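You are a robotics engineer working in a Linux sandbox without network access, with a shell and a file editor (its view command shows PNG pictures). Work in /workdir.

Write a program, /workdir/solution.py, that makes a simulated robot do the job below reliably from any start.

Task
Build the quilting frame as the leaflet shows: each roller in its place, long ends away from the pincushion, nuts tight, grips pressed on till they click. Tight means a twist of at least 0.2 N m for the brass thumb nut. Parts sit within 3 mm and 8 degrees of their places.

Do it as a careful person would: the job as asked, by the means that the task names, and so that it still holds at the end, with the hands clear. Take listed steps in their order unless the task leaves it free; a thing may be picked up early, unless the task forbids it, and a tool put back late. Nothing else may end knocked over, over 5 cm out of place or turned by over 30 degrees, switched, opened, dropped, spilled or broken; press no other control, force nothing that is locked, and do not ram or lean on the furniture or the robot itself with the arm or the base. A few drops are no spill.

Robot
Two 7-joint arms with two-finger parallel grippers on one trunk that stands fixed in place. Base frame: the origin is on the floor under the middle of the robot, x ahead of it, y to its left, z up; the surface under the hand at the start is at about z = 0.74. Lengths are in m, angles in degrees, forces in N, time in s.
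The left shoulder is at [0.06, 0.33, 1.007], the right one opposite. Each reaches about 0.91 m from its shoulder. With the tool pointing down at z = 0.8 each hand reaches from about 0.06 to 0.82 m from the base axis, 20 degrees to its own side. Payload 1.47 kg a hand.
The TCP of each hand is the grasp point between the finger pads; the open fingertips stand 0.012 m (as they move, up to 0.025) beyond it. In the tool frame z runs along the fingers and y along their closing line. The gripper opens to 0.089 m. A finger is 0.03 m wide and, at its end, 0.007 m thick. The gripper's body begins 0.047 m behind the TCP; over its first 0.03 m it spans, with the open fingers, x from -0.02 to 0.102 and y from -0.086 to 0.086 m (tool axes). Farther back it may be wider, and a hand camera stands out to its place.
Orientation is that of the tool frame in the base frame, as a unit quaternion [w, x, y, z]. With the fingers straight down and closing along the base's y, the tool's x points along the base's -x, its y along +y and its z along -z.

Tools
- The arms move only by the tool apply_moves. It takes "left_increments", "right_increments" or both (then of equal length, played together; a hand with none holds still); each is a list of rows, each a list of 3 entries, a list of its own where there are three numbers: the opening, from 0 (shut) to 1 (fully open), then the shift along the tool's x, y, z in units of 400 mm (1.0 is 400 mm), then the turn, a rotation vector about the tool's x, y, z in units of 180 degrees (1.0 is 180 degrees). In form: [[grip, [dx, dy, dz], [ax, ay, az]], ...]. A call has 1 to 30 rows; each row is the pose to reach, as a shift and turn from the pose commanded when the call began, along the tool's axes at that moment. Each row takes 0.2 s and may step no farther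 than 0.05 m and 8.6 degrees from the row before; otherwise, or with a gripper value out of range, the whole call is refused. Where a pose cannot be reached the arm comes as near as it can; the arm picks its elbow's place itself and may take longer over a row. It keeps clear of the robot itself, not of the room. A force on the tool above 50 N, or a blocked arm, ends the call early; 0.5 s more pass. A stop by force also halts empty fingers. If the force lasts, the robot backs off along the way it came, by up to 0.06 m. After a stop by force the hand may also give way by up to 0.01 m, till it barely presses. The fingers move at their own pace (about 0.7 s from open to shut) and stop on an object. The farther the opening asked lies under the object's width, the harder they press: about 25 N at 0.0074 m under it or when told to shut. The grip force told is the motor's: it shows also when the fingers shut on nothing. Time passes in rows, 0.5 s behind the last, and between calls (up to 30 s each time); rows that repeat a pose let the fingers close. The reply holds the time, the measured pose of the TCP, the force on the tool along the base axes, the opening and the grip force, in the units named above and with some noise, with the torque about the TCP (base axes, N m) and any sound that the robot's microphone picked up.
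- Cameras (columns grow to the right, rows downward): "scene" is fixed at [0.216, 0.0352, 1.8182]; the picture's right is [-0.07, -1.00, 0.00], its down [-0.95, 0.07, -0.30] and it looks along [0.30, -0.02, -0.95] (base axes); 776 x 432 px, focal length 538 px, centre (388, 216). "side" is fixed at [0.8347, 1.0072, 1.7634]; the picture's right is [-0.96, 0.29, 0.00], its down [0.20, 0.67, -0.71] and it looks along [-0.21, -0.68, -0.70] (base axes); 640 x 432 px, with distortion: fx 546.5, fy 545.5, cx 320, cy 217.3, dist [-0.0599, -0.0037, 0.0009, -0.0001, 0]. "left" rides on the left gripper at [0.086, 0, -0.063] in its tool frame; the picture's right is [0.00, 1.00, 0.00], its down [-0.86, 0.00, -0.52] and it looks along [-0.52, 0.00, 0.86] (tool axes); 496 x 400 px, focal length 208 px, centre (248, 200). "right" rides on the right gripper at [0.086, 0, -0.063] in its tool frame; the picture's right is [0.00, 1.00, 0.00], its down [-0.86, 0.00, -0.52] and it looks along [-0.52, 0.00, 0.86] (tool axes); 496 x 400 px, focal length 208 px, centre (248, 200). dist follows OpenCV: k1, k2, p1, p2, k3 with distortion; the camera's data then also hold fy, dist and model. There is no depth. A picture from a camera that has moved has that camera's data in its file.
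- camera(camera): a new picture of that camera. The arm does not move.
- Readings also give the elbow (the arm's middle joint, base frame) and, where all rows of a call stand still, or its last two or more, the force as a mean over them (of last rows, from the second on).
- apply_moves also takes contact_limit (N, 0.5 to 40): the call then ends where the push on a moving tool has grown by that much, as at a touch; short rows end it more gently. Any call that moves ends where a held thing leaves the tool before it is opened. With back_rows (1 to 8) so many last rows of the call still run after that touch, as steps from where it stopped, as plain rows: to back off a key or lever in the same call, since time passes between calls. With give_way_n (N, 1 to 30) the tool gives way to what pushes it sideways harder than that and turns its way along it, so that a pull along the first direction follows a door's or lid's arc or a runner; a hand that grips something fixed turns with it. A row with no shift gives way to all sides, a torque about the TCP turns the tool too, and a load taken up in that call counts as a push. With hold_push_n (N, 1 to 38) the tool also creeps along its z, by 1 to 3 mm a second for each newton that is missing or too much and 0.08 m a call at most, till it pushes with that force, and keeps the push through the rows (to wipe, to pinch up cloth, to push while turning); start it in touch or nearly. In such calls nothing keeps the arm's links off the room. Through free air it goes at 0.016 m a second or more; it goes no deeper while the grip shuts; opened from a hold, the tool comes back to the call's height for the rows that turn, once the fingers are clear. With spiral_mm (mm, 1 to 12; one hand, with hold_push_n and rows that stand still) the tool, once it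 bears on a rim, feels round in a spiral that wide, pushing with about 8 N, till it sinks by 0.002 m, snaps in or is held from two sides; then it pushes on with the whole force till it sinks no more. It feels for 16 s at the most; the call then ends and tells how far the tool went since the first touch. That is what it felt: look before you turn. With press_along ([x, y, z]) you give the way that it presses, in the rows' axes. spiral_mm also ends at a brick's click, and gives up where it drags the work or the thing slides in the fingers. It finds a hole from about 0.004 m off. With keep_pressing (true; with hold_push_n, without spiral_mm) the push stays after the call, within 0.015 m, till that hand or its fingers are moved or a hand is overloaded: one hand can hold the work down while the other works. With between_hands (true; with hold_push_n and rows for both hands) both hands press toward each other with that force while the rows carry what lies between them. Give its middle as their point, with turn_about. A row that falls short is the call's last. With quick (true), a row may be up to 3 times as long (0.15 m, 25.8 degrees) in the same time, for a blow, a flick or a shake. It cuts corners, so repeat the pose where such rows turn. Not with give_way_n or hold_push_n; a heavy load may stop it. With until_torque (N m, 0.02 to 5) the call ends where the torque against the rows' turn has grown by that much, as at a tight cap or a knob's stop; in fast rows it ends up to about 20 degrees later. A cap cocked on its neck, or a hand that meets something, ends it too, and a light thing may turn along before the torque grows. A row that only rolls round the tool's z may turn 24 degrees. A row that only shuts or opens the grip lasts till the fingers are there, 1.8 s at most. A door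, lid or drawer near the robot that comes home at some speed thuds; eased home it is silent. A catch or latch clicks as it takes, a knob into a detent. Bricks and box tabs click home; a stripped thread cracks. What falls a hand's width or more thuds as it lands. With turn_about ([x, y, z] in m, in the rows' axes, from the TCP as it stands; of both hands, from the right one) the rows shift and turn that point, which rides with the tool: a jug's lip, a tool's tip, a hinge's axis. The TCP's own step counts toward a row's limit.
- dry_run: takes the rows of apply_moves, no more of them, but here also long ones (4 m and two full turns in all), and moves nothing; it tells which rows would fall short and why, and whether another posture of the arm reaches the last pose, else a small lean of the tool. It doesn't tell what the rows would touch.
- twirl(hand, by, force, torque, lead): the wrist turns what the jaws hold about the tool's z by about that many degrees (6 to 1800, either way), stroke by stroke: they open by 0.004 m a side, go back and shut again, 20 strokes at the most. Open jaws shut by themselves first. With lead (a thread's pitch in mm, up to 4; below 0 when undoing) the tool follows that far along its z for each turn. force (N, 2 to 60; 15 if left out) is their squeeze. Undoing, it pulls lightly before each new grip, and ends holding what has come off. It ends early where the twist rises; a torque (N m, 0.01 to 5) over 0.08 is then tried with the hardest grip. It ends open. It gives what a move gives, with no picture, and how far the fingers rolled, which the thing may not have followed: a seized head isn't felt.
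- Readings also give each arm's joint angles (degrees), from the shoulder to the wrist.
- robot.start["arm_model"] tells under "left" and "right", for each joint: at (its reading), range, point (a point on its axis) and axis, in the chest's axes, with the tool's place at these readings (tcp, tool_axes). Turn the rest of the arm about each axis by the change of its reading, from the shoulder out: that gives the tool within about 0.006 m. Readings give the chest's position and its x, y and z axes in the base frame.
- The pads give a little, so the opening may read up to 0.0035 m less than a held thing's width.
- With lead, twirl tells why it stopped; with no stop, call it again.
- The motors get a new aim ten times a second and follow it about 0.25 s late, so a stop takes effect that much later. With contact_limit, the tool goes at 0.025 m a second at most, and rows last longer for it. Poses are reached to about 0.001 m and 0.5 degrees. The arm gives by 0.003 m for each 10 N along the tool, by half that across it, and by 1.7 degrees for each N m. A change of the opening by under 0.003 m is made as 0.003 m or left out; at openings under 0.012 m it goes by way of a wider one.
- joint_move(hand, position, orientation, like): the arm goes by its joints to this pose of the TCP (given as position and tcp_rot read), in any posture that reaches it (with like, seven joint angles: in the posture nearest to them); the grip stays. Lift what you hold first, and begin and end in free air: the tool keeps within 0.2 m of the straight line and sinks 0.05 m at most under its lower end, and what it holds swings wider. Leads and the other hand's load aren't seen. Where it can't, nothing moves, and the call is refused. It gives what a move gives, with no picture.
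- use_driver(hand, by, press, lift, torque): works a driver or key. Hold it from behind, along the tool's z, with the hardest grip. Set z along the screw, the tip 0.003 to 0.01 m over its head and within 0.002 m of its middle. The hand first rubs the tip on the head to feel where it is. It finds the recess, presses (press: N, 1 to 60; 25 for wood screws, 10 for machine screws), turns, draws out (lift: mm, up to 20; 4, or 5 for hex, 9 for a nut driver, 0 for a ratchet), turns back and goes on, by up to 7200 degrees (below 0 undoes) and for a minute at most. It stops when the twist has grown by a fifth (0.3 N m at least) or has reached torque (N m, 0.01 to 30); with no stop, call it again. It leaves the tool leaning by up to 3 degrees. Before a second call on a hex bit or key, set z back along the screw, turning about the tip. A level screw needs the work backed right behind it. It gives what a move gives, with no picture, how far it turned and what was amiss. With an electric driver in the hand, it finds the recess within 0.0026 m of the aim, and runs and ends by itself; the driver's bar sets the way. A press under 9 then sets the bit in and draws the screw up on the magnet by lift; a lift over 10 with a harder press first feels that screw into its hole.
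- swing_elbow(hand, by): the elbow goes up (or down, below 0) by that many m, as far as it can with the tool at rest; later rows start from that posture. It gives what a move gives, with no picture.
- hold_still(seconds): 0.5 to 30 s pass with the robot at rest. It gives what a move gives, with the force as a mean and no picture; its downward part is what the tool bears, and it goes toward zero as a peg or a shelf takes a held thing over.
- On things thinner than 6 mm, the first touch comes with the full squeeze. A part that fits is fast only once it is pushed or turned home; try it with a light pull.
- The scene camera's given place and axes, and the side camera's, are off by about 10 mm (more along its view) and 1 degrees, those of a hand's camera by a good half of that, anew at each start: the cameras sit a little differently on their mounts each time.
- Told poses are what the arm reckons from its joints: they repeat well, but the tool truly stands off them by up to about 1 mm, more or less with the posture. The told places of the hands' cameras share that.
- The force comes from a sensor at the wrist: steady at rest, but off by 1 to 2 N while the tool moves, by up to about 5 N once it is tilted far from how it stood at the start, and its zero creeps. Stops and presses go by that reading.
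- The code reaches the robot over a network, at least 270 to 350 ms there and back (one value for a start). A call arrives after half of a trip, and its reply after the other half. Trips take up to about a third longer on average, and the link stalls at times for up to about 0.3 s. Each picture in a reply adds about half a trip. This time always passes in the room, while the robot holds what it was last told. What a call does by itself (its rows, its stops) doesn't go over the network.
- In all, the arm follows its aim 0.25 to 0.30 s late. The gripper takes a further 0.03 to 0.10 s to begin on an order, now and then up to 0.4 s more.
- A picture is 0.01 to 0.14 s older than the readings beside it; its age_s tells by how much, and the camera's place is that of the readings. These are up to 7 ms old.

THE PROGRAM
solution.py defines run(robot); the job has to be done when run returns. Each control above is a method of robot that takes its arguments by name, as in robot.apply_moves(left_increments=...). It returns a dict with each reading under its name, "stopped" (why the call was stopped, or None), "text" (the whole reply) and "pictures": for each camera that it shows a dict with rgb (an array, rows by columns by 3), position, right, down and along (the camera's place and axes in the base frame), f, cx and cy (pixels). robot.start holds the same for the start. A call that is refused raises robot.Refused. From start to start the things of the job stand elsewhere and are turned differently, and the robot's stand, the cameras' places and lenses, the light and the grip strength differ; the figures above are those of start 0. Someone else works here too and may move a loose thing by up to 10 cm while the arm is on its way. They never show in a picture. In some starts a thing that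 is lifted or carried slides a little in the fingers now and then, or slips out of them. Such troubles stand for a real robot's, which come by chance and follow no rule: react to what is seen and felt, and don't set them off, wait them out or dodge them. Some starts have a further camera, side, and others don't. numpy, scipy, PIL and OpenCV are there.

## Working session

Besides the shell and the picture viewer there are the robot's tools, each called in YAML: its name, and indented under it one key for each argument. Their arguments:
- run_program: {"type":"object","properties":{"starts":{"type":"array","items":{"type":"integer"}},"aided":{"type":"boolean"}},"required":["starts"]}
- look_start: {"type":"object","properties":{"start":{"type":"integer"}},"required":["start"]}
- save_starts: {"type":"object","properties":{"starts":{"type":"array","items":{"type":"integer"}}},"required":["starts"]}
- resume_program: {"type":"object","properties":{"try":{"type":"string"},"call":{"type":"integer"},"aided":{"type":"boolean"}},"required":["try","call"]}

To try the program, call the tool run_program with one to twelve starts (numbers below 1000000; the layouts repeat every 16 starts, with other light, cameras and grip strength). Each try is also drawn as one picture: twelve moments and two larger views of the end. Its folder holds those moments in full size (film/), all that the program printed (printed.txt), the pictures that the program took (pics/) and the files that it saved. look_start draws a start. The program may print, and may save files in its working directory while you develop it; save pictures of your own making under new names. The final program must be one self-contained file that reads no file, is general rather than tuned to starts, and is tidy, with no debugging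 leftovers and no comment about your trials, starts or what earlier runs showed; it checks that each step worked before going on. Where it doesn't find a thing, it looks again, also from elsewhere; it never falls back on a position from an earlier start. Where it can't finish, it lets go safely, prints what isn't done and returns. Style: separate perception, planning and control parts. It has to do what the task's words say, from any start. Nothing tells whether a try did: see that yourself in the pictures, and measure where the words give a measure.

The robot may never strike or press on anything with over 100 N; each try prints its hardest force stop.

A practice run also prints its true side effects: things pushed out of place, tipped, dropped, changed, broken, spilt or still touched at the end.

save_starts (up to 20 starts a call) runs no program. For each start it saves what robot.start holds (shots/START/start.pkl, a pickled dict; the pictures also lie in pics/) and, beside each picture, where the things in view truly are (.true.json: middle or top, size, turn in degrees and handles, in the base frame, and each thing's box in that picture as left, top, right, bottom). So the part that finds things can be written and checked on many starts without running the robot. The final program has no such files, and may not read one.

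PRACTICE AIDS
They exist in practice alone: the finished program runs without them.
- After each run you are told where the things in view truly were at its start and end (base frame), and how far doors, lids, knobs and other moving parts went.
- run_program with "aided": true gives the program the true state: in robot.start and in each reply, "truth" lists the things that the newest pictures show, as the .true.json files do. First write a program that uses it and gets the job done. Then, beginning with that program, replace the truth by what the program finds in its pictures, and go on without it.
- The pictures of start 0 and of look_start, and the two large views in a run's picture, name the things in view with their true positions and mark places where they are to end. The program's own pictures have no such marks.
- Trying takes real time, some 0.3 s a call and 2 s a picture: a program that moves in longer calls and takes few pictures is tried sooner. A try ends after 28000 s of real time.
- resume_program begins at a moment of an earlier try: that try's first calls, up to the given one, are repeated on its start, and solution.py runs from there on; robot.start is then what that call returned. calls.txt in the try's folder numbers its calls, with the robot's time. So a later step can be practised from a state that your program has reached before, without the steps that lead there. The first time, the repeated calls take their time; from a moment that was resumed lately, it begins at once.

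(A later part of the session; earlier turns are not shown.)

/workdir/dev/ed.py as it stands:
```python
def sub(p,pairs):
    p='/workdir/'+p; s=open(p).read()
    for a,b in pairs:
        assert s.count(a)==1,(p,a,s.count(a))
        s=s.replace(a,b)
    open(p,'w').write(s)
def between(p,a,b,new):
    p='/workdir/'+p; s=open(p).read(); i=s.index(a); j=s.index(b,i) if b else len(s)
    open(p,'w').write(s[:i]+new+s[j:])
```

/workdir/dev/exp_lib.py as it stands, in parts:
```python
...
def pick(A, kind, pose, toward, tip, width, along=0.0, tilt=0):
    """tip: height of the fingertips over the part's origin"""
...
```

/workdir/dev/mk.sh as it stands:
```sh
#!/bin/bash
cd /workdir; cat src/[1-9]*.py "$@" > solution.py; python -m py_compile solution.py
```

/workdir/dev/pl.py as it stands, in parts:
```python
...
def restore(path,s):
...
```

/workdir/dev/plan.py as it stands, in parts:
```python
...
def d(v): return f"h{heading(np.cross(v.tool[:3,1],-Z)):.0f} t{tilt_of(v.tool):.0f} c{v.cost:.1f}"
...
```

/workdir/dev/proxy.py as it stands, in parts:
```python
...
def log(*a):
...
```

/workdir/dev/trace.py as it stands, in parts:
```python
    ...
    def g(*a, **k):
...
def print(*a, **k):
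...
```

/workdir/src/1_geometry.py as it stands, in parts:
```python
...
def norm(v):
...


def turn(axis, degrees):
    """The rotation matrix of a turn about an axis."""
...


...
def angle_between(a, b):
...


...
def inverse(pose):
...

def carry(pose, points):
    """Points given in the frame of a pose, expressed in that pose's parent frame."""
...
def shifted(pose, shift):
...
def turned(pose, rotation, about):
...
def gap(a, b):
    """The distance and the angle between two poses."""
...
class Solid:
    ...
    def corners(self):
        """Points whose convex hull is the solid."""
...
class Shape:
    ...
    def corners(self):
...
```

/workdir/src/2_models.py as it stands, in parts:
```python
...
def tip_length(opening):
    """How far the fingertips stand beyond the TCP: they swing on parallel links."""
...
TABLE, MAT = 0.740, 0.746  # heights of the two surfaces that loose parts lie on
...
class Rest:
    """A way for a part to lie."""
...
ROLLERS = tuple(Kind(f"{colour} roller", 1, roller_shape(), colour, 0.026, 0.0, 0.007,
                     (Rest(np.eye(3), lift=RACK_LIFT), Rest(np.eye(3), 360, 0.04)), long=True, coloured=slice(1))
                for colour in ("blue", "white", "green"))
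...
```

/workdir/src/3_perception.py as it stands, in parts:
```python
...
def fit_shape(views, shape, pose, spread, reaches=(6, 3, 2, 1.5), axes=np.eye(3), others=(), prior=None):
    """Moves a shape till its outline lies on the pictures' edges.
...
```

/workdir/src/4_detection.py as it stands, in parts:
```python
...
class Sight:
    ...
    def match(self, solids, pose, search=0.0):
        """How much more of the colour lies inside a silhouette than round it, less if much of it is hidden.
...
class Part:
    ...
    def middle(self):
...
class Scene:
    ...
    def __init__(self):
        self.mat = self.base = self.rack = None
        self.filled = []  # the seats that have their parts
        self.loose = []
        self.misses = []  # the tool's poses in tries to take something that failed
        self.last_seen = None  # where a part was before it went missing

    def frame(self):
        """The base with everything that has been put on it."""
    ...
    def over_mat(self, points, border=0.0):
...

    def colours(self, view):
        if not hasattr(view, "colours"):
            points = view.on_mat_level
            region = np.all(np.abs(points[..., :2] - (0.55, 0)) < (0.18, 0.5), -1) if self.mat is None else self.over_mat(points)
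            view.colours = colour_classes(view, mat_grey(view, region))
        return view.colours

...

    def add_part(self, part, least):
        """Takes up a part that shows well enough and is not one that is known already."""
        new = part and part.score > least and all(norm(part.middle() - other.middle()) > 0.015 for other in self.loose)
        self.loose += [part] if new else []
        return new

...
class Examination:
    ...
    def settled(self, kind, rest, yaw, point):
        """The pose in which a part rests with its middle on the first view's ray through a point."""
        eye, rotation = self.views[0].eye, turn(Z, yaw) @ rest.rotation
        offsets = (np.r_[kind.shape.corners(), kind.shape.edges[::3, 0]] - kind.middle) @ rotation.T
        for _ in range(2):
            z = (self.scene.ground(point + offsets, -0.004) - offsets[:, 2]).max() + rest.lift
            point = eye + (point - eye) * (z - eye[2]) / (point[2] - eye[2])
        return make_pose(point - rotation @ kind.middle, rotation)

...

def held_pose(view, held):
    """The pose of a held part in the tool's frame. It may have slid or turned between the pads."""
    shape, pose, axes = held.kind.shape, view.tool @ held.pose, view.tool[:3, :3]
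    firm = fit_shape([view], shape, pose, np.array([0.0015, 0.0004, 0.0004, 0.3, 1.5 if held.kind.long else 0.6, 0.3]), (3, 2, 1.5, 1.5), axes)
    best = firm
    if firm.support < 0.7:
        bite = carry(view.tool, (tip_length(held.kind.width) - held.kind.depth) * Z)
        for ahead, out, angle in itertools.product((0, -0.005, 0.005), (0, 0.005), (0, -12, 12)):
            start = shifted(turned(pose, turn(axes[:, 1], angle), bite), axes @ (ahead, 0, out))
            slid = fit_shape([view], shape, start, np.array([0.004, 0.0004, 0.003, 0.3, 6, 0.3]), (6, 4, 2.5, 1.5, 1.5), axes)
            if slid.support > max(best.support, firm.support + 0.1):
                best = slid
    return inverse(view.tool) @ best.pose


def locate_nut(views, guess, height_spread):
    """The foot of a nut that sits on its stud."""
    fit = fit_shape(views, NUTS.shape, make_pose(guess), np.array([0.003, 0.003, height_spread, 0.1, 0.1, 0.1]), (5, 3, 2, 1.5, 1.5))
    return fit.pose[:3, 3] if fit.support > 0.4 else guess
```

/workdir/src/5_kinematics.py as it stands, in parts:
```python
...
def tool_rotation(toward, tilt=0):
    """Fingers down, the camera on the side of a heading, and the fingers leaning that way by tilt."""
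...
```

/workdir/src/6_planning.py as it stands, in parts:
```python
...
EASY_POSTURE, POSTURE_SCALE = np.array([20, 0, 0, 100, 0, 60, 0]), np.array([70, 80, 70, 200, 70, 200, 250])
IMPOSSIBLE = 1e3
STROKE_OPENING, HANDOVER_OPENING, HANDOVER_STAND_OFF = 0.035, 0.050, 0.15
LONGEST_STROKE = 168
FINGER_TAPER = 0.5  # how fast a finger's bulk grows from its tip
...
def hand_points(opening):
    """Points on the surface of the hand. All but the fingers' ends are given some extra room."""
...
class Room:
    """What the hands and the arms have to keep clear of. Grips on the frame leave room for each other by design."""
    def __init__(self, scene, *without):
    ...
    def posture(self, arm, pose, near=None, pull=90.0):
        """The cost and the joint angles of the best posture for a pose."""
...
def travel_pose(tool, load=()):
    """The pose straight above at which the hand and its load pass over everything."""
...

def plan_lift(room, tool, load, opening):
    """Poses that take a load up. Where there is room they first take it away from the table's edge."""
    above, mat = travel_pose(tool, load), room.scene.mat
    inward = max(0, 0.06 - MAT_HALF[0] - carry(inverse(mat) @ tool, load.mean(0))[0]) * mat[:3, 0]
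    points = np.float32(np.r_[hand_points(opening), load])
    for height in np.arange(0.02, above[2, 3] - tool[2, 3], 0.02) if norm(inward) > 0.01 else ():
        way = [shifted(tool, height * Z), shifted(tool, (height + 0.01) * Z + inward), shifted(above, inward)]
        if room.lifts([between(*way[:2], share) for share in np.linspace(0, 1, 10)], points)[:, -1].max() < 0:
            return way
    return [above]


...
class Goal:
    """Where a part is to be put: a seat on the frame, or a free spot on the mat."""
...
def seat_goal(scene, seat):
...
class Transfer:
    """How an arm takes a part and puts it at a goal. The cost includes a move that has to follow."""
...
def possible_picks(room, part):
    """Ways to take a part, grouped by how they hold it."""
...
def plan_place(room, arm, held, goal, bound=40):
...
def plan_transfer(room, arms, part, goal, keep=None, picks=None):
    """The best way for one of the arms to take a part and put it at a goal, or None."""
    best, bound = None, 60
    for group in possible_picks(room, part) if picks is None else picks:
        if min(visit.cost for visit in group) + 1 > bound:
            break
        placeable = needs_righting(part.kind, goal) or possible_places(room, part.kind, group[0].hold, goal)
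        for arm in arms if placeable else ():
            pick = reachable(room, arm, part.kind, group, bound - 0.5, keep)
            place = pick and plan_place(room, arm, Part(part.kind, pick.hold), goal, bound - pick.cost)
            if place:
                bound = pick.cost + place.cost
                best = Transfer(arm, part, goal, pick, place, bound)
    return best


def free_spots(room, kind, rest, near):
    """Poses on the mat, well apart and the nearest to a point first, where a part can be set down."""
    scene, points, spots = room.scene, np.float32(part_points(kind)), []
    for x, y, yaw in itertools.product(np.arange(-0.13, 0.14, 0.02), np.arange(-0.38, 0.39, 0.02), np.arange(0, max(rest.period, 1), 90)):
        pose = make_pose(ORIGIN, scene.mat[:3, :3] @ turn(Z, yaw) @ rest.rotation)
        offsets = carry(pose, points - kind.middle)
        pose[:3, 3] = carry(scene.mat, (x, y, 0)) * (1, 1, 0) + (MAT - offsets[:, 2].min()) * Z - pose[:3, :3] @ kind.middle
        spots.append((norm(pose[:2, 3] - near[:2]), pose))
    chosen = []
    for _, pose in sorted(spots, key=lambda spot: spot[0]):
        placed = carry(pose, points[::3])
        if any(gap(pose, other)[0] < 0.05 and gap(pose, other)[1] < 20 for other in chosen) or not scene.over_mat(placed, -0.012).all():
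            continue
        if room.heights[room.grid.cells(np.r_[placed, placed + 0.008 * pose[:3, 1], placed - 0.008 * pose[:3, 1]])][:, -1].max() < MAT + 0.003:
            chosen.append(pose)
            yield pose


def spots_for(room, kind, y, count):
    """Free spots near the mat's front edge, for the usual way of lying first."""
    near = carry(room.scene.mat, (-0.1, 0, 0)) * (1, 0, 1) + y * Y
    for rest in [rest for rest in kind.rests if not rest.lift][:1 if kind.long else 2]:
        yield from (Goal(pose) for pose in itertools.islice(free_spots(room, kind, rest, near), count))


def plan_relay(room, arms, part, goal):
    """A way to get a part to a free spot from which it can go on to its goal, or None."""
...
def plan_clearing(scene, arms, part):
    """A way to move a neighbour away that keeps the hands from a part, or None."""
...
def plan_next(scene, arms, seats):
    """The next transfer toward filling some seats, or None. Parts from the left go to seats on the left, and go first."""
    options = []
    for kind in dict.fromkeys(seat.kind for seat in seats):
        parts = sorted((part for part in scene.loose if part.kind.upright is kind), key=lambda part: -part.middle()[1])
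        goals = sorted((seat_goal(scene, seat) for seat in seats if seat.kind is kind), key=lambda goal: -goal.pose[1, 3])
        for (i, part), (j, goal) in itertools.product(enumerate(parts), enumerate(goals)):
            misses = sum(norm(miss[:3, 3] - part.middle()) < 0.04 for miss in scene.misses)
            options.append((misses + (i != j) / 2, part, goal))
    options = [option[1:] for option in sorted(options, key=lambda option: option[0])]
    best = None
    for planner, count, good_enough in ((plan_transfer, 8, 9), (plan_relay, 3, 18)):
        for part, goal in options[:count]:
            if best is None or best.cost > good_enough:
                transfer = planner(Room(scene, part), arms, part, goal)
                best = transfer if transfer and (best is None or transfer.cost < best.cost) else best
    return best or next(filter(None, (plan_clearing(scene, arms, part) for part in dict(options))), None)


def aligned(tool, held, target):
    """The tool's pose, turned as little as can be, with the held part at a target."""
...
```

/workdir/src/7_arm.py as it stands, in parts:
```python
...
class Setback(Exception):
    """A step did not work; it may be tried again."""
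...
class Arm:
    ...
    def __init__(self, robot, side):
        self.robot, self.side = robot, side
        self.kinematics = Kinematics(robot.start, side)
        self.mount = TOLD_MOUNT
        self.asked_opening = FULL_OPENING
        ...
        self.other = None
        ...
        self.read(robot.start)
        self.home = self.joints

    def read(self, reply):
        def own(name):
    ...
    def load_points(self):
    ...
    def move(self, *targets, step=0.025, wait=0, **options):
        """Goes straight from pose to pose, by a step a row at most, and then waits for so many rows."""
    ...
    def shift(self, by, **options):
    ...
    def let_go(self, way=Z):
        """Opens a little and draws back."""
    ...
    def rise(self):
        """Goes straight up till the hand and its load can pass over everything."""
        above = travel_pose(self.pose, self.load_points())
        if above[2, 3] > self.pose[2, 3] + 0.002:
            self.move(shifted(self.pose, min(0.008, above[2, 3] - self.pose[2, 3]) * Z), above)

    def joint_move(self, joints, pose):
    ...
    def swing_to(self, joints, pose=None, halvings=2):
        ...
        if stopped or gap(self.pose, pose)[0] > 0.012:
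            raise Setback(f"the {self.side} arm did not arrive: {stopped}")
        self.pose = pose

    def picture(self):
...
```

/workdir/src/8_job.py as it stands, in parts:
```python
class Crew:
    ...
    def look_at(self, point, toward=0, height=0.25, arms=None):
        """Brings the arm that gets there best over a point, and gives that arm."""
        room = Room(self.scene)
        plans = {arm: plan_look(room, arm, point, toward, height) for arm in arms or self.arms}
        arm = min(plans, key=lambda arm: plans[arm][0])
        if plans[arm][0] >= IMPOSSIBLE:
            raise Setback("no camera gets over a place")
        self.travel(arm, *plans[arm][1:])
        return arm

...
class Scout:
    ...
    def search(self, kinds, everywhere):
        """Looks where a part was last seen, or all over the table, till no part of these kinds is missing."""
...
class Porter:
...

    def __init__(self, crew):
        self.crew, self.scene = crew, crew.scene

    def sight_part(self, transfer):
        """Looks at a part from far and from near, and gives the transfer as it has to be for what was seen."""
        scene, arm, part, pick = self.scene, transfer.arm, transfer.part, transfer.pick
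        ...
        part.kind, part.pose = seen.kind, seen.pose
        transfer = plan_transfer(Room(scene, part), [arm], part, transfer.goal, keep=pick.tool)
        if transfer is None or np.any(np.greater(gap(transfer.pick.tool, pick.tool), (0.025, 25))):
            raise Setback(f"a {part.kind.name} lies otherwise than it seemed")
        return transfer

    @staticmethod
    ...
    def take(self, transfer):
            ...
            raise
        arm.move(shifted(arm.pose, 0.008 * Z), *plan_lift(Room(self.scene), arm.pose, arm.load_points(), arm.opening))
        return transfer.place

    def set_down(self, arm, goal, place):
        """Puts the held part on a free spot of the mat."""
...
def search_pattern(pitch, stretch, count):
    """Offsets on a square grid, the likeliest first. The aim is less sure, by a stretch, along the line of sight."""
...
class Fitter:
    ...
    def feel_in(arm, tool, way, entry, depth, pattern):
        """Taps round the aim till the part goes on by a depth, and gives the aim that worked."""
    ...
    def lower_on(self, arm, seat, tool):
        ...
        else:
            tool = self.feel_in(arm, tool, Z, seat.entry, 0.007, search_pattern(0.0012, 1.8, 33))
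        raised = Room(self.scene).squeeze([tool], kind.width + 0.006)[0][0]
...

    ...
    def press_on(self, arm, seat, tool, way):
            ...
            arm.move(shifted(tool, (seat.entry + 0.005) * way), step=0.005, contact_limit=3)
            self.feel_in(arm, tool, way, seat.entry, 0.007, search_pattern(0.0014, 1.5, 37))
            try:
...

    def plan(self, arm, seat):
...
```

```bash
cd /workdir; cat > dev/bind.py <<'E'
import glob,re,sys
for f in sorted(sum([glob.glob(f'/workdir/runs/{r}_*/log.txt') for r in sys.argv[1:]],[])):
    L=open(f).read().split('\n')
    for i,l in enumerate(L):
        m=re.match(r' TOOK (\D+?)\d* \[',l)
        if m: kind=m.group(1).split()[-1]
        if l.startswith(' AIM'): az=eval(re.search(r'\[.*?\]',l).group(0))[2]
        if l.startswith(' FELT') and "'contact_limit': 5" in L[i+2]:
            rows=[]
            for x in L[i-1:i+6]:
                if 'contact_limit' in x:
                    z=eval(re.search(r'p=(\[.*?\])',x).group(1))[2]; rows.append(f"{z-az:.0f}{'*' if 'STOP' in x else ''}{re.search(r'F=(.*?]) ',x).group(1).replace(' ','')}")
            h=[x for x in L[i:i+14] if 'HEIGHT' in x]
            print(f.split('/')[-2][-8:],kind,*rows,h[0][:18] if h else '')
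E
python dev/bind.py 018 020 | cut -c1-200
```

```text
_start16 leg 94[0.6,0.0,0.2] 41*[0.8,-0.1,-0.1] 10[0.8,-0.1,-0.2]  HEIGHT leg -0.1 T
_start17 leg 94[0.0,0.5,0.4] 78*[0.2,0.1,0.1] 11[-0.1,0.7,0.3]  HEIGHT leg -1.0 T
_start17 leg 96[0.2,0.1,0.0] 45*[0.4,1.0,-0.2] 13[0.9,0.9,-0.1]  HEIGHT leg -0.1 T
_start19 leg 93[-0.5,0.4,-0.6] 41*[-0.3,0.1,-0.5] 13[0.2,0.0,-0.4]  HEIGHT leg -1.9 T
_start19 leg 94[1.0,0.2,-0.1] 63*[0.5,-0.1,0.0] 33*[0.3,-0.3,0.2] 6[0.4,-0.1,0.3]  HEIGHT leg -2.8 T
_start20 leg 94[0.1,0.0,-0.1] 33*[0.3,-0.1,-0.2] 13[0.0,0.2,-0.3]  HEIGHT leg -0.2 T
_start20 cheek 54[1.8,1.0,0.5] 6*[1.3,0.7,-1.0] 2[2.2,1.8,1.1]  HEIGHT cheek 0.2 
_start21 leg 95[0.4,-0.1,-0.1] 80*[0.1,-0.1,0.1] 80*[0.1,-0.2,-0.2] 78*[0.0,-0.1,-0.5] 13[0.0,-0.3,0.2]  HEIGHT leg -1.8 T
_start24 leg 95[-0.3,-0.1,-0.1] 66*[0.1,0.2,-0.7] 38*[0.0,-0.7,-0.2] 7[0.1,0.0,0.3]  HEIGHT leg -1.5 T
_start24 leg 93[0.0,0.3,0.0] 61*[-0.4,0.6,-0.3] 12[0.2,-0.2,0.1]  HEIGHT leg -1.1 T
_start27 leg 95[0.1,0.1,0.0] 61*[0.1,0.4,-0.3] 12[-0.3,2.7,1.0]  HEIGHT leg -1.2 T
_start27 cheek 54[0.3,0.1,-1.0] 31*[0.7,0.3,-0.8] 0[0.7,0.7,-0.4]  HEIGHT cheek -0.7
_start29 leg 93[-0.3,-0.3,0.3] 62*[-0.1,-0.1,0.1] 12[-0.4,-0.2,0.2]  HEIGHT leg -0.5 T
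_start29 cheek 54[0.4,-0.2,-1.1] 40*[0.6,-0.5,-1.1] 0[0.1,-0.2,-0.9]  HEIGHT cheek -0.9
_start37 cheek 55*[1.1,-0.4,-0.6] 38*[0.4,-0.2,-0.2] 1[2.6,-0.6,0.7]  HEIGHT cheek 0.6 
_start38 leg 95[0.2,0.1,-0.1] 80*[0.6,0.3,-0.5] 12[0.1,0.1,-0.4]  HEIGHT leg -1.0 T
_start38 cheek 53[0.5,0.1,-0.4] 41*[-0.2,0.6,0.0] 40*[0.4,0.0,-0.3] -0[0.6,0.2,-0.4]  HEIGHT cheek -0.5
_start40 leg 94[-0.2,0.0,-0.1] 80*[0.4,0.2,-0.2] 13[-0.3,-0.1,-0.1]  HEIGHT leg -1.1 T
_start45 leg 95[0.2,0.2,-0.1] 79*[0.0,0.4,-0.4] 13[0.2,0.4,-0.3]  HEIGHT leg -1.5 T
rt800000 cheek 53[-0.3,0.0,-0.8] 41*[-0.1,-0.2,-0.8] -0[-0.4,0.0,0.1]  HEIGHT cheek -0.6
rt800000 bar 20[0.7,-0.3,0.4] 7*[0.9,-0.2,0.9] 7[-0.5,-1.7,3.7]  HEIGHT bar 1.5 TR
rt800001 leg 97*[0.3,-0.2,0.6] 97*[0.0,0.0,0.8] 97*[0.0,0.1,0.8] 96*[0.0,-0.3,-0.2] 96*[0.2,-0.5,0.2] 
rt800001 leg 94[0.0,0.0,-0.1] 61*[0.3,-1.2,-0.2] 14[0.4,-0.3,0.0]  HEIGHT leg -0.7 T
rt800001 bar 23*[-0.8,-0.8,-0.2] 18*[0.9,-0.8,-0.4] 15*[1.1,-0.8,-3.2] 13*[1.0,-0.3,-1.6] 13*[-1.3,-0.7,0.5] 
rt800003 cheek 54[-2.0,1.5,0.2] 47*[0.0,1.3,-0.9] 3*[0.0,1.8,-1.5] 3[-3.2,1.3,2.6]  HEIGHT cheek -1.6
```

```bash
cd /workdir; cp -r src bak/src_020; cat > dev/e30.py <<'E'
exec(open('/workdir/dev/ed.py').read())
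between('/workdir/src/4_detection.py','def held_pose(view, held):','def locate_nut(','''def held_pose(view, held):
    """The pose of a held part in the tool's frame. It may have slid down or tipped between the pads.

    The fingers hide much of a small part, so its picture counts no more than where it was taken.
    """
    kind, pose, axes = held.kind, view.tool @ held.pose, view.tool[:3, :3]
    bite = carry(view.tool, (tip_length(kind.width) - kind.depth) * Z)
    down = -Z if axes[2, 2] < -0.7 else axes[:, 2]
    spread = np.array([0.0015, 0.0004, 0.0004, 0.3, 1.5, 0.3] if kind.long else [0.0005, 0.0003, 0.0001, 0.1, 0.1, 0.1])
    found = []
    for slide, tip in itertools.product((0, 0.004, 0.008, 0.013), (0, -5, 5, -11, 11) if kind.long else (0,)):
        start = shifted(turned(pose, turn(axes[:, 1], tip), bite), slide * down)
        fit = fit_shape([view], kind.shape, start, spread, (3, 2, 1.5, 1.5), axes)
        found.append((fit.support - 0.12 * bool(slide or tip), between(start, fit.pose, 1 if kind.long else 0.5)))
    return inverse(view.tool) @ max(found, key=lambda option: option[0])[1]


''')
sub('/workdir/src/4_detection.py',[
('''    def colours(self, view):''','''    def lies_flat(self, part):
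        """Whether a part is sure to lie on one level. One that does not stays askew between the pads."""
        ground = self.ground(carry(part.pose, part.kind.shape.corners()), 0.002)
        even = np.ptp(ground) == 0 or (ground.max() <= MAT and self.over_mat(part.middle(), -0.01))
        return part.kind in ROLLERS or (even and (not part.kind.long or angle_between(part.pose[:3, 2], Z) < 3))

    def colours(self, view):'''),
('''            z = (self.scene.ground(point + offsets, -0.004) - offsets[:, 2]).max() + rest.lift
''','''            ground = self.scene.ground(point + offsets, -0.004)
            if not kind.long:  # too short to lean on the board
                ground = np.minimum(ground, max(MAT, self.scene.ground(point)))
            z = (ground - offsets[:, 2]).max() + rest.lift
'''),
])
sub('/workdir/src/6_planning.py',[
('def plan_lift(room, tool, load, opening):','def plan_lift(room, arm):'),
('''    """Poses that take a load up. Where there is room they first take it away from the table's edge."""
    above, mat = travel_pose(tool, load), room.scene.mat
''','''    """Poses that take a load up. Where there is room and reach they first take it away from the table's edge."""
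    tool, load, mat = arm.pose, arm.load_points(), room.scene.mat
    above = travel_pose(tool, load)
'''),
('''    points = np.float32(np.r_[hand_points(opening), load])
    for height in np.arange(0.02, above[2, 3] - tool[2, 3], 0.02) if norm(inward) > 0.01 else ():
''','''    if norm(inward) < 0.01 or room.posture(arm, shifted(above, inward), arm.joints, 40)[0] > 12:
        return [above]
    points = np.float32(np.r_[hand_points(arm.opening), load])
    for height in np.arange(0.02, above[2, 3] - tool[2, 3], 0.02):
'''),
('IMPOSSIBLE = 1e3\n','IMPOSSIBLE = 1e3\nASKEW_COST = 25  # for putting a part on that was not lying flat when it was taken\n'),
('''    best, bound = None, 60
    for group in possible_picks''','''    best, bound = None, 60
    askew = goal.seat and not part.kind.fallen and not room.scene.lies_flat(part)
    for group in possible_picks'''),
('best = Transfer(arm, part, goal, pick, place, bound)','best = Transfer(arm, part, goal, pick, place, bound + ASKEW_COST * bool(askew))'),
('''def spots_for(room, kind, y, count):
    """Free spots near the mat's front edge, for the usual way of lying first."""
    near = carry(room.scene.mat, (-0.1, 0, 0)) * (1, 0, 1) + y * Y
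    for rest in [rest for rest in kind.rests if not rest.lift][:1 if kind.long else 2]:
        yield from (Goal(pose) for pose in itertools.islice(free_spots(room, kind, rest, near), count))
''','''def spots_for(room, kind, y, count, rests=None):
    """Free spots near the mat's front edge, for the usual way of lying first."""
    near = carry(room.scene.mat, (-0.1, 0, 0)) * (1, 0, 1) + y * Y
    for rest in rests or [rest for rest in kind.rests if not rest.lift][:1 if kind.long else 2]:
        yield from (Goal(pose) for pose in itertools.islice(free_spots(room, kind, rest, near), count))


def plan_put_away(room, arm, origin):
    """A goal and a visit for the held part: a free spot, else the place that it came from, else a spot to drop it just as it is."""
    kind, y = arm.held.kind, arm.pose[1, 3]
    as_held = [Rest(tool_rotation(0, tilt) @ arm.held.pose[:3, :3]) for tilt in (0, 25)]
    for goals in (spots_for(room, kind, y, 16), [Goal(origin, 0.01)], (replace(goal, drop=0.02) for goal in spots_for(room, kind, y, 16, as_held))):
        plans = ((goal, plan_place(room, arm, arm.held, goal)) for goal in goals)
        plans = list(itertools.islice((plan for plan in plans if plan[1]), 4))
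        if plans:
            return min(plans, key=lambda plan: plan[1].cost)
    return None
'''),
])
sub('/workdir/src/7_arm.py',[
('''        self.home = self.joints
''','''        self.home = self.joints
        self.free_force = self.force  # what the sensor read when the hand was last in free air
'''),
('''        """Goes straight up till the hand and its load can pass over everything."""
        above = travel_pose(self.pose, self.load_points())
        if above[2, 3] > self.pose[2, 3] + 0.002:
            self.move(shifted(self.pose, min(0.008, above[2, 3] - self.pose[2, 3]) * Z), above)
''','''        """Goes straight up till the hand and its load can pass over everything. A load that is stuck is let go."""
        start, above = self.pose, travel_pose(self.pose, self.load_points())
        if above[2, 3] < start[2, 3] + 0.002:
            return
        first = shifted(start, min(0.006, above[2, 3] - start[2, 3]) * Z)
        if not self.held:
            self.move(first, above)
        elif self.move(first, wait=2) or self.free_force[2] - self.force[2] > 5 or self.move(above, step=0.005, contact_limit=5):
            self.shift(-0.002 * Z)
            self.let_go()
            self.rise()
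'''),
('''            raise Setback(f"the {self.side} arm did not arrive: {stopped}")
        self.pose = pose
''','''            raise Setback(f"the {self.side} arm did not arrive: {stopped}")
        self.pose, self.free_force = pose, self.force
'''),
])
sub('/workdir/src/8_job.py',[
('''    def __init__(self, crew):
        self.crew, self.scene = crew, crew.scene

    def sight_part''','''    def __init__(self, crew):
        self.crew, self.scene = crew, crew.scene
        self.origin = None  # where the last part was taken from

    def sight_part'''),
('''        transfer = plan_transfer(Room(scene, part), [arm], part, transfer.goal, keep=pick.tool)
        if transfer is None or np.any(np.greater(gap(transfer.pick.tool, pick.tool), (0.025, 25))):
            raise Setback(f"a {part.kind.name} lies otherwise than it seemed")
        return transfer
''','''        revised = plan_transfer(Room(scene, part), [arm], part, transfer.goal, keep=pick.tool)
        if revised is None or revised.cost > transfer.cost + 20 or np.any(np.greater(gap(revised.pick.tool, pick.tool), (0.025, 25))):
            raise Setback(f"a {part.kind.name} lies otherwise than it seemed")
        return revised
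'''),
('''        arm.move(shifted(arm.pose, 0.008 * Z), *plan_lift(Room(self.scene), arm.pose, arm.load_points(), arm.opening))
        return transfer.place
''','''        self.origin = transfer.part.pose
        if self.scene.ground(transfer.part.middle()) > MAT:
            arm.rise()
        else:
            arm.move(shifted(arm.pose, 0.008 * Z), *plan_lift(Room(self.scene), arm))
        if not arm.held:
            self.scene.loose.append(transfer.part)
            raise Setback(f"a {transfer.part.kind.name} is stuck")
        return transfer.place
'''),
('''        room = Room(self.scene)
        plans = ((goal, plan_place(room, arm, arm.held, goal)) for goal in spots_for(room, arm.held.kind, arm.pose[1, 3], 16))
        plans = list(itertools.islice((plan for plan in plans if plan[1]), 4))
        if not plans:
            raise Setback(f"there is no free spot for a {arm.held.kind.name}")
        self.set_down(arm, *min(plans, key=lambda plan: plan[1].cost))
''','''        plan = plan_put_away(Room(self.scene), arm, self.origin)
        if plan is None:
            raise Setback(f"there is no free spot for a {arm.held.kind.name}")
        self.set_down(arm, *plan)
'''),
('tool = self.feel_in(arm, tool, Z, seat.entry, 0.007, search_pattern(0.0012, 1.8, 33))','tool = self.feel_in(arm, tool, Z, seat.entry, min(0.010, seat.entry - 0.009), search_pattern(0.0012, 1.8, 33))'),
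('search_pattern(0.0014, 1.5, 37)','search_pattern(0.0014, 2.1, 37)'),
])
E
python dev/e30.py; dev/mk.sh; sed -n '/def set_down/,/def put_away/p' src/8_job.py; cat dev/plan.py
```

```text
    def set_down(self, arm, goal, place):
        """Puts the held part on a free spot of the mat."""
        kind = arm.held.kind
        self.crew.travel(arm, place.above, place.joints)
        view = arm.look()
        arm.held.pose = held_pose(view, arm.held)
        self.scene.forget_moved(view, arm.held)
        tool = aligned(arm.pose, arm.held, goal.pose)
        arm.move(shifted(tool, 0.05 * Z))
        if arm.move(shifted(tool, (place.raised - 0.001) * Z), step=0.005, contact_limit=3) and arm.pose[2, 3] > tool[2, 3] + 0.008:
            self.scene.misses.append(tool)
            raise Setback(f"the spot for a {kind.name} is not free")
        self.scene.loose.append(Part(kind, goal.pose))
        arm.let_go()

    def put_away(self, arm):
exec(open('/workdir/dev/det.py').read().split("if __name__")[0])
class FakeRobot:
    Refused=Exception
    def __init__(s,st): s.start=load(f'/workdir/shots/{st}/start.pkl')
def scene_for(s):
    M=load('dev/mounts.pkl'); run=f'runs/005_start{s}'
    V={n:View(load(f'{run}/{n}.pkl'),M[run,'left' if 'left' in n else 'right'],0.0888,n[:4]) for n in ('left0','right0','leftc0','leftc1','leftc2','rightc0','rightc1','left1','right1')}
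    sc=Scene(); sc.find_mat([V['left0'],V['right0']]); sc.find_base([V['left0'],V['right0']]); sc.find_parts(list(V.values())); return sc
def d(v): return f"h{heading(np.cross(v.tool[:3,1],-Z)):.0f} t{tilt_of(v.tool):.0f} c{v.cost:.1f}"
def dry(sc,s):
    B=Crew(FakeRobot(s),sc); B.steps=leaflet_steps(); out=[]
    for arm in B.arms[::-1]: arm.home=plan_home(Room(sc),arm); arm.joints=arm.home
    for seats in B.steps:
        n=0
        while (op:=[x for x in seats if x not in sc.filled]) and n<9:
            t0=time.time(); n+=1
            tr=plan_next(sc,B.arms,op)
            if tr is None: out.append(f'FAIL {op[0].kind.name}'); sc.filled.append(op[0]); continue
            part,goal=tr.part,tr.goal
            arm=tr.arm; r1=Room(sc).route(arm,tr.pick.joints); arm.joints=tr.pick.joints; sc.loose.remove(part); arm.held=Part(part.kind,tr.pick.hold); r2=Room(sc).route(arm,tr.place.joints); arm.held=None; arm.joints=tr.place.joints
            r3=Room(sc).route(arm,arm.home); 
            extra=''
            if part.kind is GRIPS and goal.seat:
                arm.engaged=True; bs=plan_backstop(Room(sc),arm.other,sc.base@make_pose((ROLLER_X,goal.seat.pose[1,3],AXLE_Z))); arm.engaged=False; extra=f' bs{bs.cost:.1f}' if bs else ' NO BACKSTOP'
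            arm.joints=arm.home
            routes=''.join(str(len(r)) if r else 'X' for r in (r1,r2,r3))
            out.append(f"{part.kind.name[:5]}{'' if goal.seat else ' RELAY'} {arm.side[0]} {d(tr.pick)} > {d(tr.place)}{'' if routes=='111' else ' R'+routes}{extra} {time.time()-t0:.0f}s")
            sc.filled.append(goal.seat) if goal.seat else sc.loose.append(Part(part.kind,goal.pose))
        if seats[0].kind is NUTS:
            for seat in seats:
                st=plan_strokes(Room(sc,seat),B.arms,carry(sc.base,seat.pose[:3,3])); out.append(f'strokes {st.arm.side[0]} t{st.tilt} {st.first}..{st.last}' if st else 'NO STROKES')
    print(s,sc.base[:2,3].round(3),' | '.join(out),flush=True)
if __name__=='__main__':
    for s in map(int,sys.argv[1:]): dry(scene_for(s),s)Traceback (most recent call last):
  File "/workdir/dev/e30.py", line 2, in <module>
    between('/workdir/src/4_detection.py','def held_pose(view, held):','def locate_nut(','''def held_pose(view, held):
    ~~~~~~~^^^^^^^^^^^^^^^^^^^^^^^^^^^^^^^^^^^^^^^^^^^^^^^^^^^^^^^^^^^^^^^^^^^^^^^^^^^^^^^^^^^^^^^^^^^^^^^^^^^^^^^^^^^
        """The pose of a held part in the tool's frame. It may have slid down or tipped between the pads.
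        ^^^^^^^^^^^^^^^^^^^^^^^^^^^^^^^^^^^^^^^^^^^^^^^^^^^^^^^^^^^^^^^^^^^^^^^^^^^^^^^^^^^^^^^^^^^^^^^^^
    ...<14 lines>...
    
    
    ''')
    ^^^^
  File "<string>", line 8, in between
FileNotFoundError: [Errno 2] No such file or directory: '/workdir//workdir/src/4_detection.py'
```

```bash
cd /workdir; sed -i "s#'/workdir/src/#'src/#g" dev/e30.py; cat >> dev/e30.py <<'E'
sub('src/4_detection.py',[
('''    def add_part(self, part, least):''','''    def misses_near(self, point):
        return sum(norm(miss[:2, 3] - point[:2]) < 0.035 for miss in self.misses)

    def add_part(self, part, least):'''),
("# the tool's poses in tries to take something that failed","# the tool's poses in failed tries to take something or to set it down"),
])
sub('src/6_planning.py',[
('''            misses = sum(norm(miss[:3, 3] - part.middle()) < 0.04 for miss in scene.misses)
            options.append((misses + (i != j) / 2, part, goal))
''','''            options.append((scene.misses_near(part.middle()) + (i != j) / 2, part, goal))
'''),
('''        if any(gap(pose, other)[0] < 0.05 and gap(pose, other)[1] < 20 for other in chosen) or not scene.over_mat(placed, -0.012).all():
''','''        like_another = any(gap(pose, other)[0] < 0.05 and gap(pose, other)[1] < 20 for other in chosen)
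        if like_another or not scene.over_mat(placed, -0.012).all() or scene.misses_near(pose[:3, 3]):
'''),
('def plan_put_away(room, arm, origin):','def plan_put_away(room, arm, origins):'),
('''    for goals in (spots_for(room, kind, y, 16), [Goal(origin, 0.01)], (replace(goal, drop=0.02) for goal in spots_for(room, kind, y, 16, as_held))):
''','''    drops = (replace(goal, drop=0.02) for goal in spots_for(room, kind, y, 16, as_held))
    for goals in (spots_for(room, kind, y, 16), [Goal(origin, 0.01) for origin in origins], drops):
'''),
])
sub('src/8_job.py',[
('self.origin = None  # where the last part was taken from','self.origins = []  # where the held part came from, if it can go back there'),
('''        self.origin = transfer.part.pose
        if self.scene.ground(transfer.part.middle()) > MAT:
            arm.rise()
''','''        on_frame = self.scene.ground(transfer.part.middle()) > MAT
        self.origins = [] if on_frame else [transfer.part.pose]
        if on_frame:
            arm.rise()
'''),
('plan_put_away(Room(self.scene), arm, self.origin)','plan_put_away(Room(self.scene), arm, self.origins)'),
('''        tool = aligned(arm.pose, arm.held, goal.pose)
        arm.move(shifted(tool, 0.05 * Z))
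        if arm.move(shifted(tool, (place.raised - 0.001) * Z), step=0.005, contact_limit=3) and arm.pose[2, 3] > tool[2, 3] + 0.008:
            self.scene.misses.append(tool)
''','''        tool = shifted(aligned(arm.pose, arm.held, goal.pose), place.raised * Z)
        arm.move(shifted(tool, 0.05 * Z))
        if arm.move(shifted(tool, -0.001 * Z), step=0.005, contact_limit=3) and arm.pose[2, 3] > tool[2, 3] + 0.009:
            self.scene.misses.append(tool)
            self.origins = []
'''),
])
E
python dev/e30.py; dev/mk.sh; cat > dev/t1.py <<'E'
exec(open('/workdir/dev/pl.py').read())
def why(run,n,s,near):
    b=restore(f'/workdir/runs/{run}/s{n:04d}.pkl',s); sc=b.scene
    part=min(sc.loose,key=lambda p:norm(p.middle()[:2]-np.array(near)/1000)); room=Room(sc,part)
    picks=possible_picks(room,part); print(run,n,part.kind.name,part.middle(),'flat',sc.lies_flat(part),'picks',len(picks),[round(min(v.cost for v in g),1) for g in picks[:6]])
    print('   near:',[(p.kind.name,round(norm(p.middle()-part.middle())*1000)) for p in sc.loose if p is not part and norm(p.middle()-part.middle())<0.09],'base-local',carry(inverse(sc.base),part.middle()))
    seats=[x for ss in b.steps for x in ss if x.kind is part.kind.upright]; goal=seat_goal(sc,seats[0])
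    for f in (lambda:plan_transfer(room,b.arms,part,goal),lambda:plan_relay(room,b.arms,part,goal),lambda:plan_clearing(sc,b.arms,part)):
        t0=time.time(); tr=f(); print('   ',tr and (tr.part.kind.name,tr.arm.side,round(tr.cost,1)),round(time.time()-t0,1))
    return b,part
why('020_start900039',36,900039,(597,-118)); why('020_start900039',376,900039,(565,400)); why('020_start900057',33,900057,(504,279)); why('020_start900057',62,900057,(612,411)); why('020_start900092',268,900092,(430,410))
b,part=why('020_start45',256,45,(425,256))
tr=plan_next(b.scene,b.arms,b.steps[4]); print(tr.part.middle(),tr.goal.seat,d(tr.pick),d(tr.place),tr.cost)
arm=b.arms[1]; tr=plan_transfer(Room(b.scene,part),[arm],part,seat_goal(b.scene,b.steps[4][0])); b.scene.loose.remove(part); arm.held=Part(part.kind,tr.pick.hold); arm.pose=tr.pick.tool; arm.joints=tr.pick.joints
print(len(plan_lift(Room(b.scene),arm))); t0=time.time(); g,v=plan_put_away(Room(b.scene),arm,[]); print(g.pose[:3,3],g.drop,d(v),v.raised,time.time()-t0)
E
python dev/t1.py
```

```text
020_start900039 36 cheek [ 0.597 -0.118  0.756] flat True picks 0 []
   near: [('cheek', 32), ('pincushion', 83)] base-local [ 0.257 -0.01   0.01 ]
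    None 0.1
    None 0.1
    None 0.8
020_start900039 376 white roller [0.565 0.399 0.767] flat True picks 0 []
   near: [('green roller', 31), ('pincushion', 86)] base-local [-0.273 -0.002  0.021]
    None 0.1
    None 0.1
    None 0.4
020_start900057 33 nut [0.504 0.279 0.758] flat True picks 0 []
   near: [] base-local [-0.191 -0.154  0.012]
    None 0.0
    None 0.0
    None 0.3
020_start900057 62 blue roller [0.612 0.412 0.767] flat True picks 0 []
   near: [('green roller', 32)] base-local [-0.322 -0.046  0.021]
    None 0.1
    None 0.1
    None 0.4
020_start900092 268 leg [0.367 0.39  0.766] flat True picks 13 [np.float64(0.0), np.float64(0.1), np.float64(0.2), np.float64(0.5), np.float64(0.5), np.float64(0.5)]
   near: [] base-local [-0.253 -0.191  0.02 ]
    ('leg', 'left', np.float64(3.5)) 0.6
    ('leg', 'left', np.float64(7.9)) 3.3
    ('nut', 'left', np.float64(3.3)) 0.9
020_start45 256 nut [0.425 0.256 0.751] flat False picks 18 [np.float64(0.2), np.float64(0.3), np.float64(0.3), np.float64(0.4), np.float64(0.5), np.float64(0.5)]
   near: [] base-local [-0.19  -0.235  0.005]
    ('nut', 'right', np.float64(30.8)) 0.2
    ('nut', 'right', np.float64(10.5)) 1.7
    ('nut', 'right', np.float64(2.4)) 0.4
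[0.415 0.091 0.747] Seat(kind=Kind(name='nut', count=4, shape=<__main__.Shape object at 0x7f9ed4048850>, colour='brass', width=0.0256, bite=0.01, depth=0.007, rests=(Rest(rotation=array([[1., 0., 0.],
       [0., 1., 0.],
       [0., 0., 1.]]), period=0, handicap=0.0, lift=0.0, at_step=False, mark=None, roll=0, propped=False), Rest(rotation=array([[ 0.,  0.,  1.],
       [ 0.,  1.,  0.],
       [-1.,  0.,  0.]]), period=360, handicap=0.04, lift=0.0, at_step=False, mark=None, roll=0, propped=False), Rest(rotation=array([[-1.,  0.,  0.],
       [ 0.,  1.,  0.],
       [-0.,  0., -1.]]), period=0, handicap=0.04, lift=0.0, at_step=False, mark=None, roll=0, propped=False), Rest(rotation=array([[ 0.719,  0.   ,  0.695],
       [ 0.   ,  1.   ,  0.   ],
       [-0.695,  0.   ,  0.719]]), period=360, handicap=0.04, lift=0.0, at_step=False, mark=None, roll=0, propped=False), Rest(rotation=array([[ 0.927,  0.   ,  0.375],
       [ 0.   ,  1.   ,  0.   ],
       [-0.375,  0.   ,  0.927]]), period=360, handicap=0.06, lift=0.0, at_step=True, mark=None, roll=0, propped=False)), long=False, coloured=slice(None, None, None), fallen=None), pose=array([[1.   , 0.   , 0.   , 0.14 ],
       [0.   , 1.   , 0.   , 0.078],
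       [0.   , 0.   , 1.   , 0.106],
       [0.   , 0.   , 0.   , 1.   ]]), entry=np.float64(0.016), drop=0.007, landmark=<__main__.Shape object at 0x7f9ed4069be0>) h60 t-14 c3.5 h-133 t-14 c1.6 5.039043027095031
1
[0.459 0.209 0.752] 0.02 h-0 t-0 c1.0 0.0 0.5740537643432617
```

```bash
cd /workdir; ls; wc -l src/*.py; cat dev/mkd.sh; cat dev/mk.sh; ls runs | tail -5
```

```text
__pycache__
bak
dev
pics
runs
shots
solution.py
src
start0
   257 src/1_geometry.py
   214 src/2_models.py
   184 src/3_perception.py
   450 src/4_detection.py
    94 src/5_kinematics.py
   527 src/6_planning.py
   176 src/7_arm.py
   587 src/8_job.py
  2489 total
#!/bin/bash
/workdir/dev/mk.sh /workdir/dev/proxy.py /workdir/dev/trace.py /workdir/dev/drill.py
#!/bin/bash
cd /workdir; cat src/[1-9]*.py "$@" > solution.py; python -m py_compile solution.py
020_start800003
020_start900002
020_start900039
020_start900057
020_start900092
```

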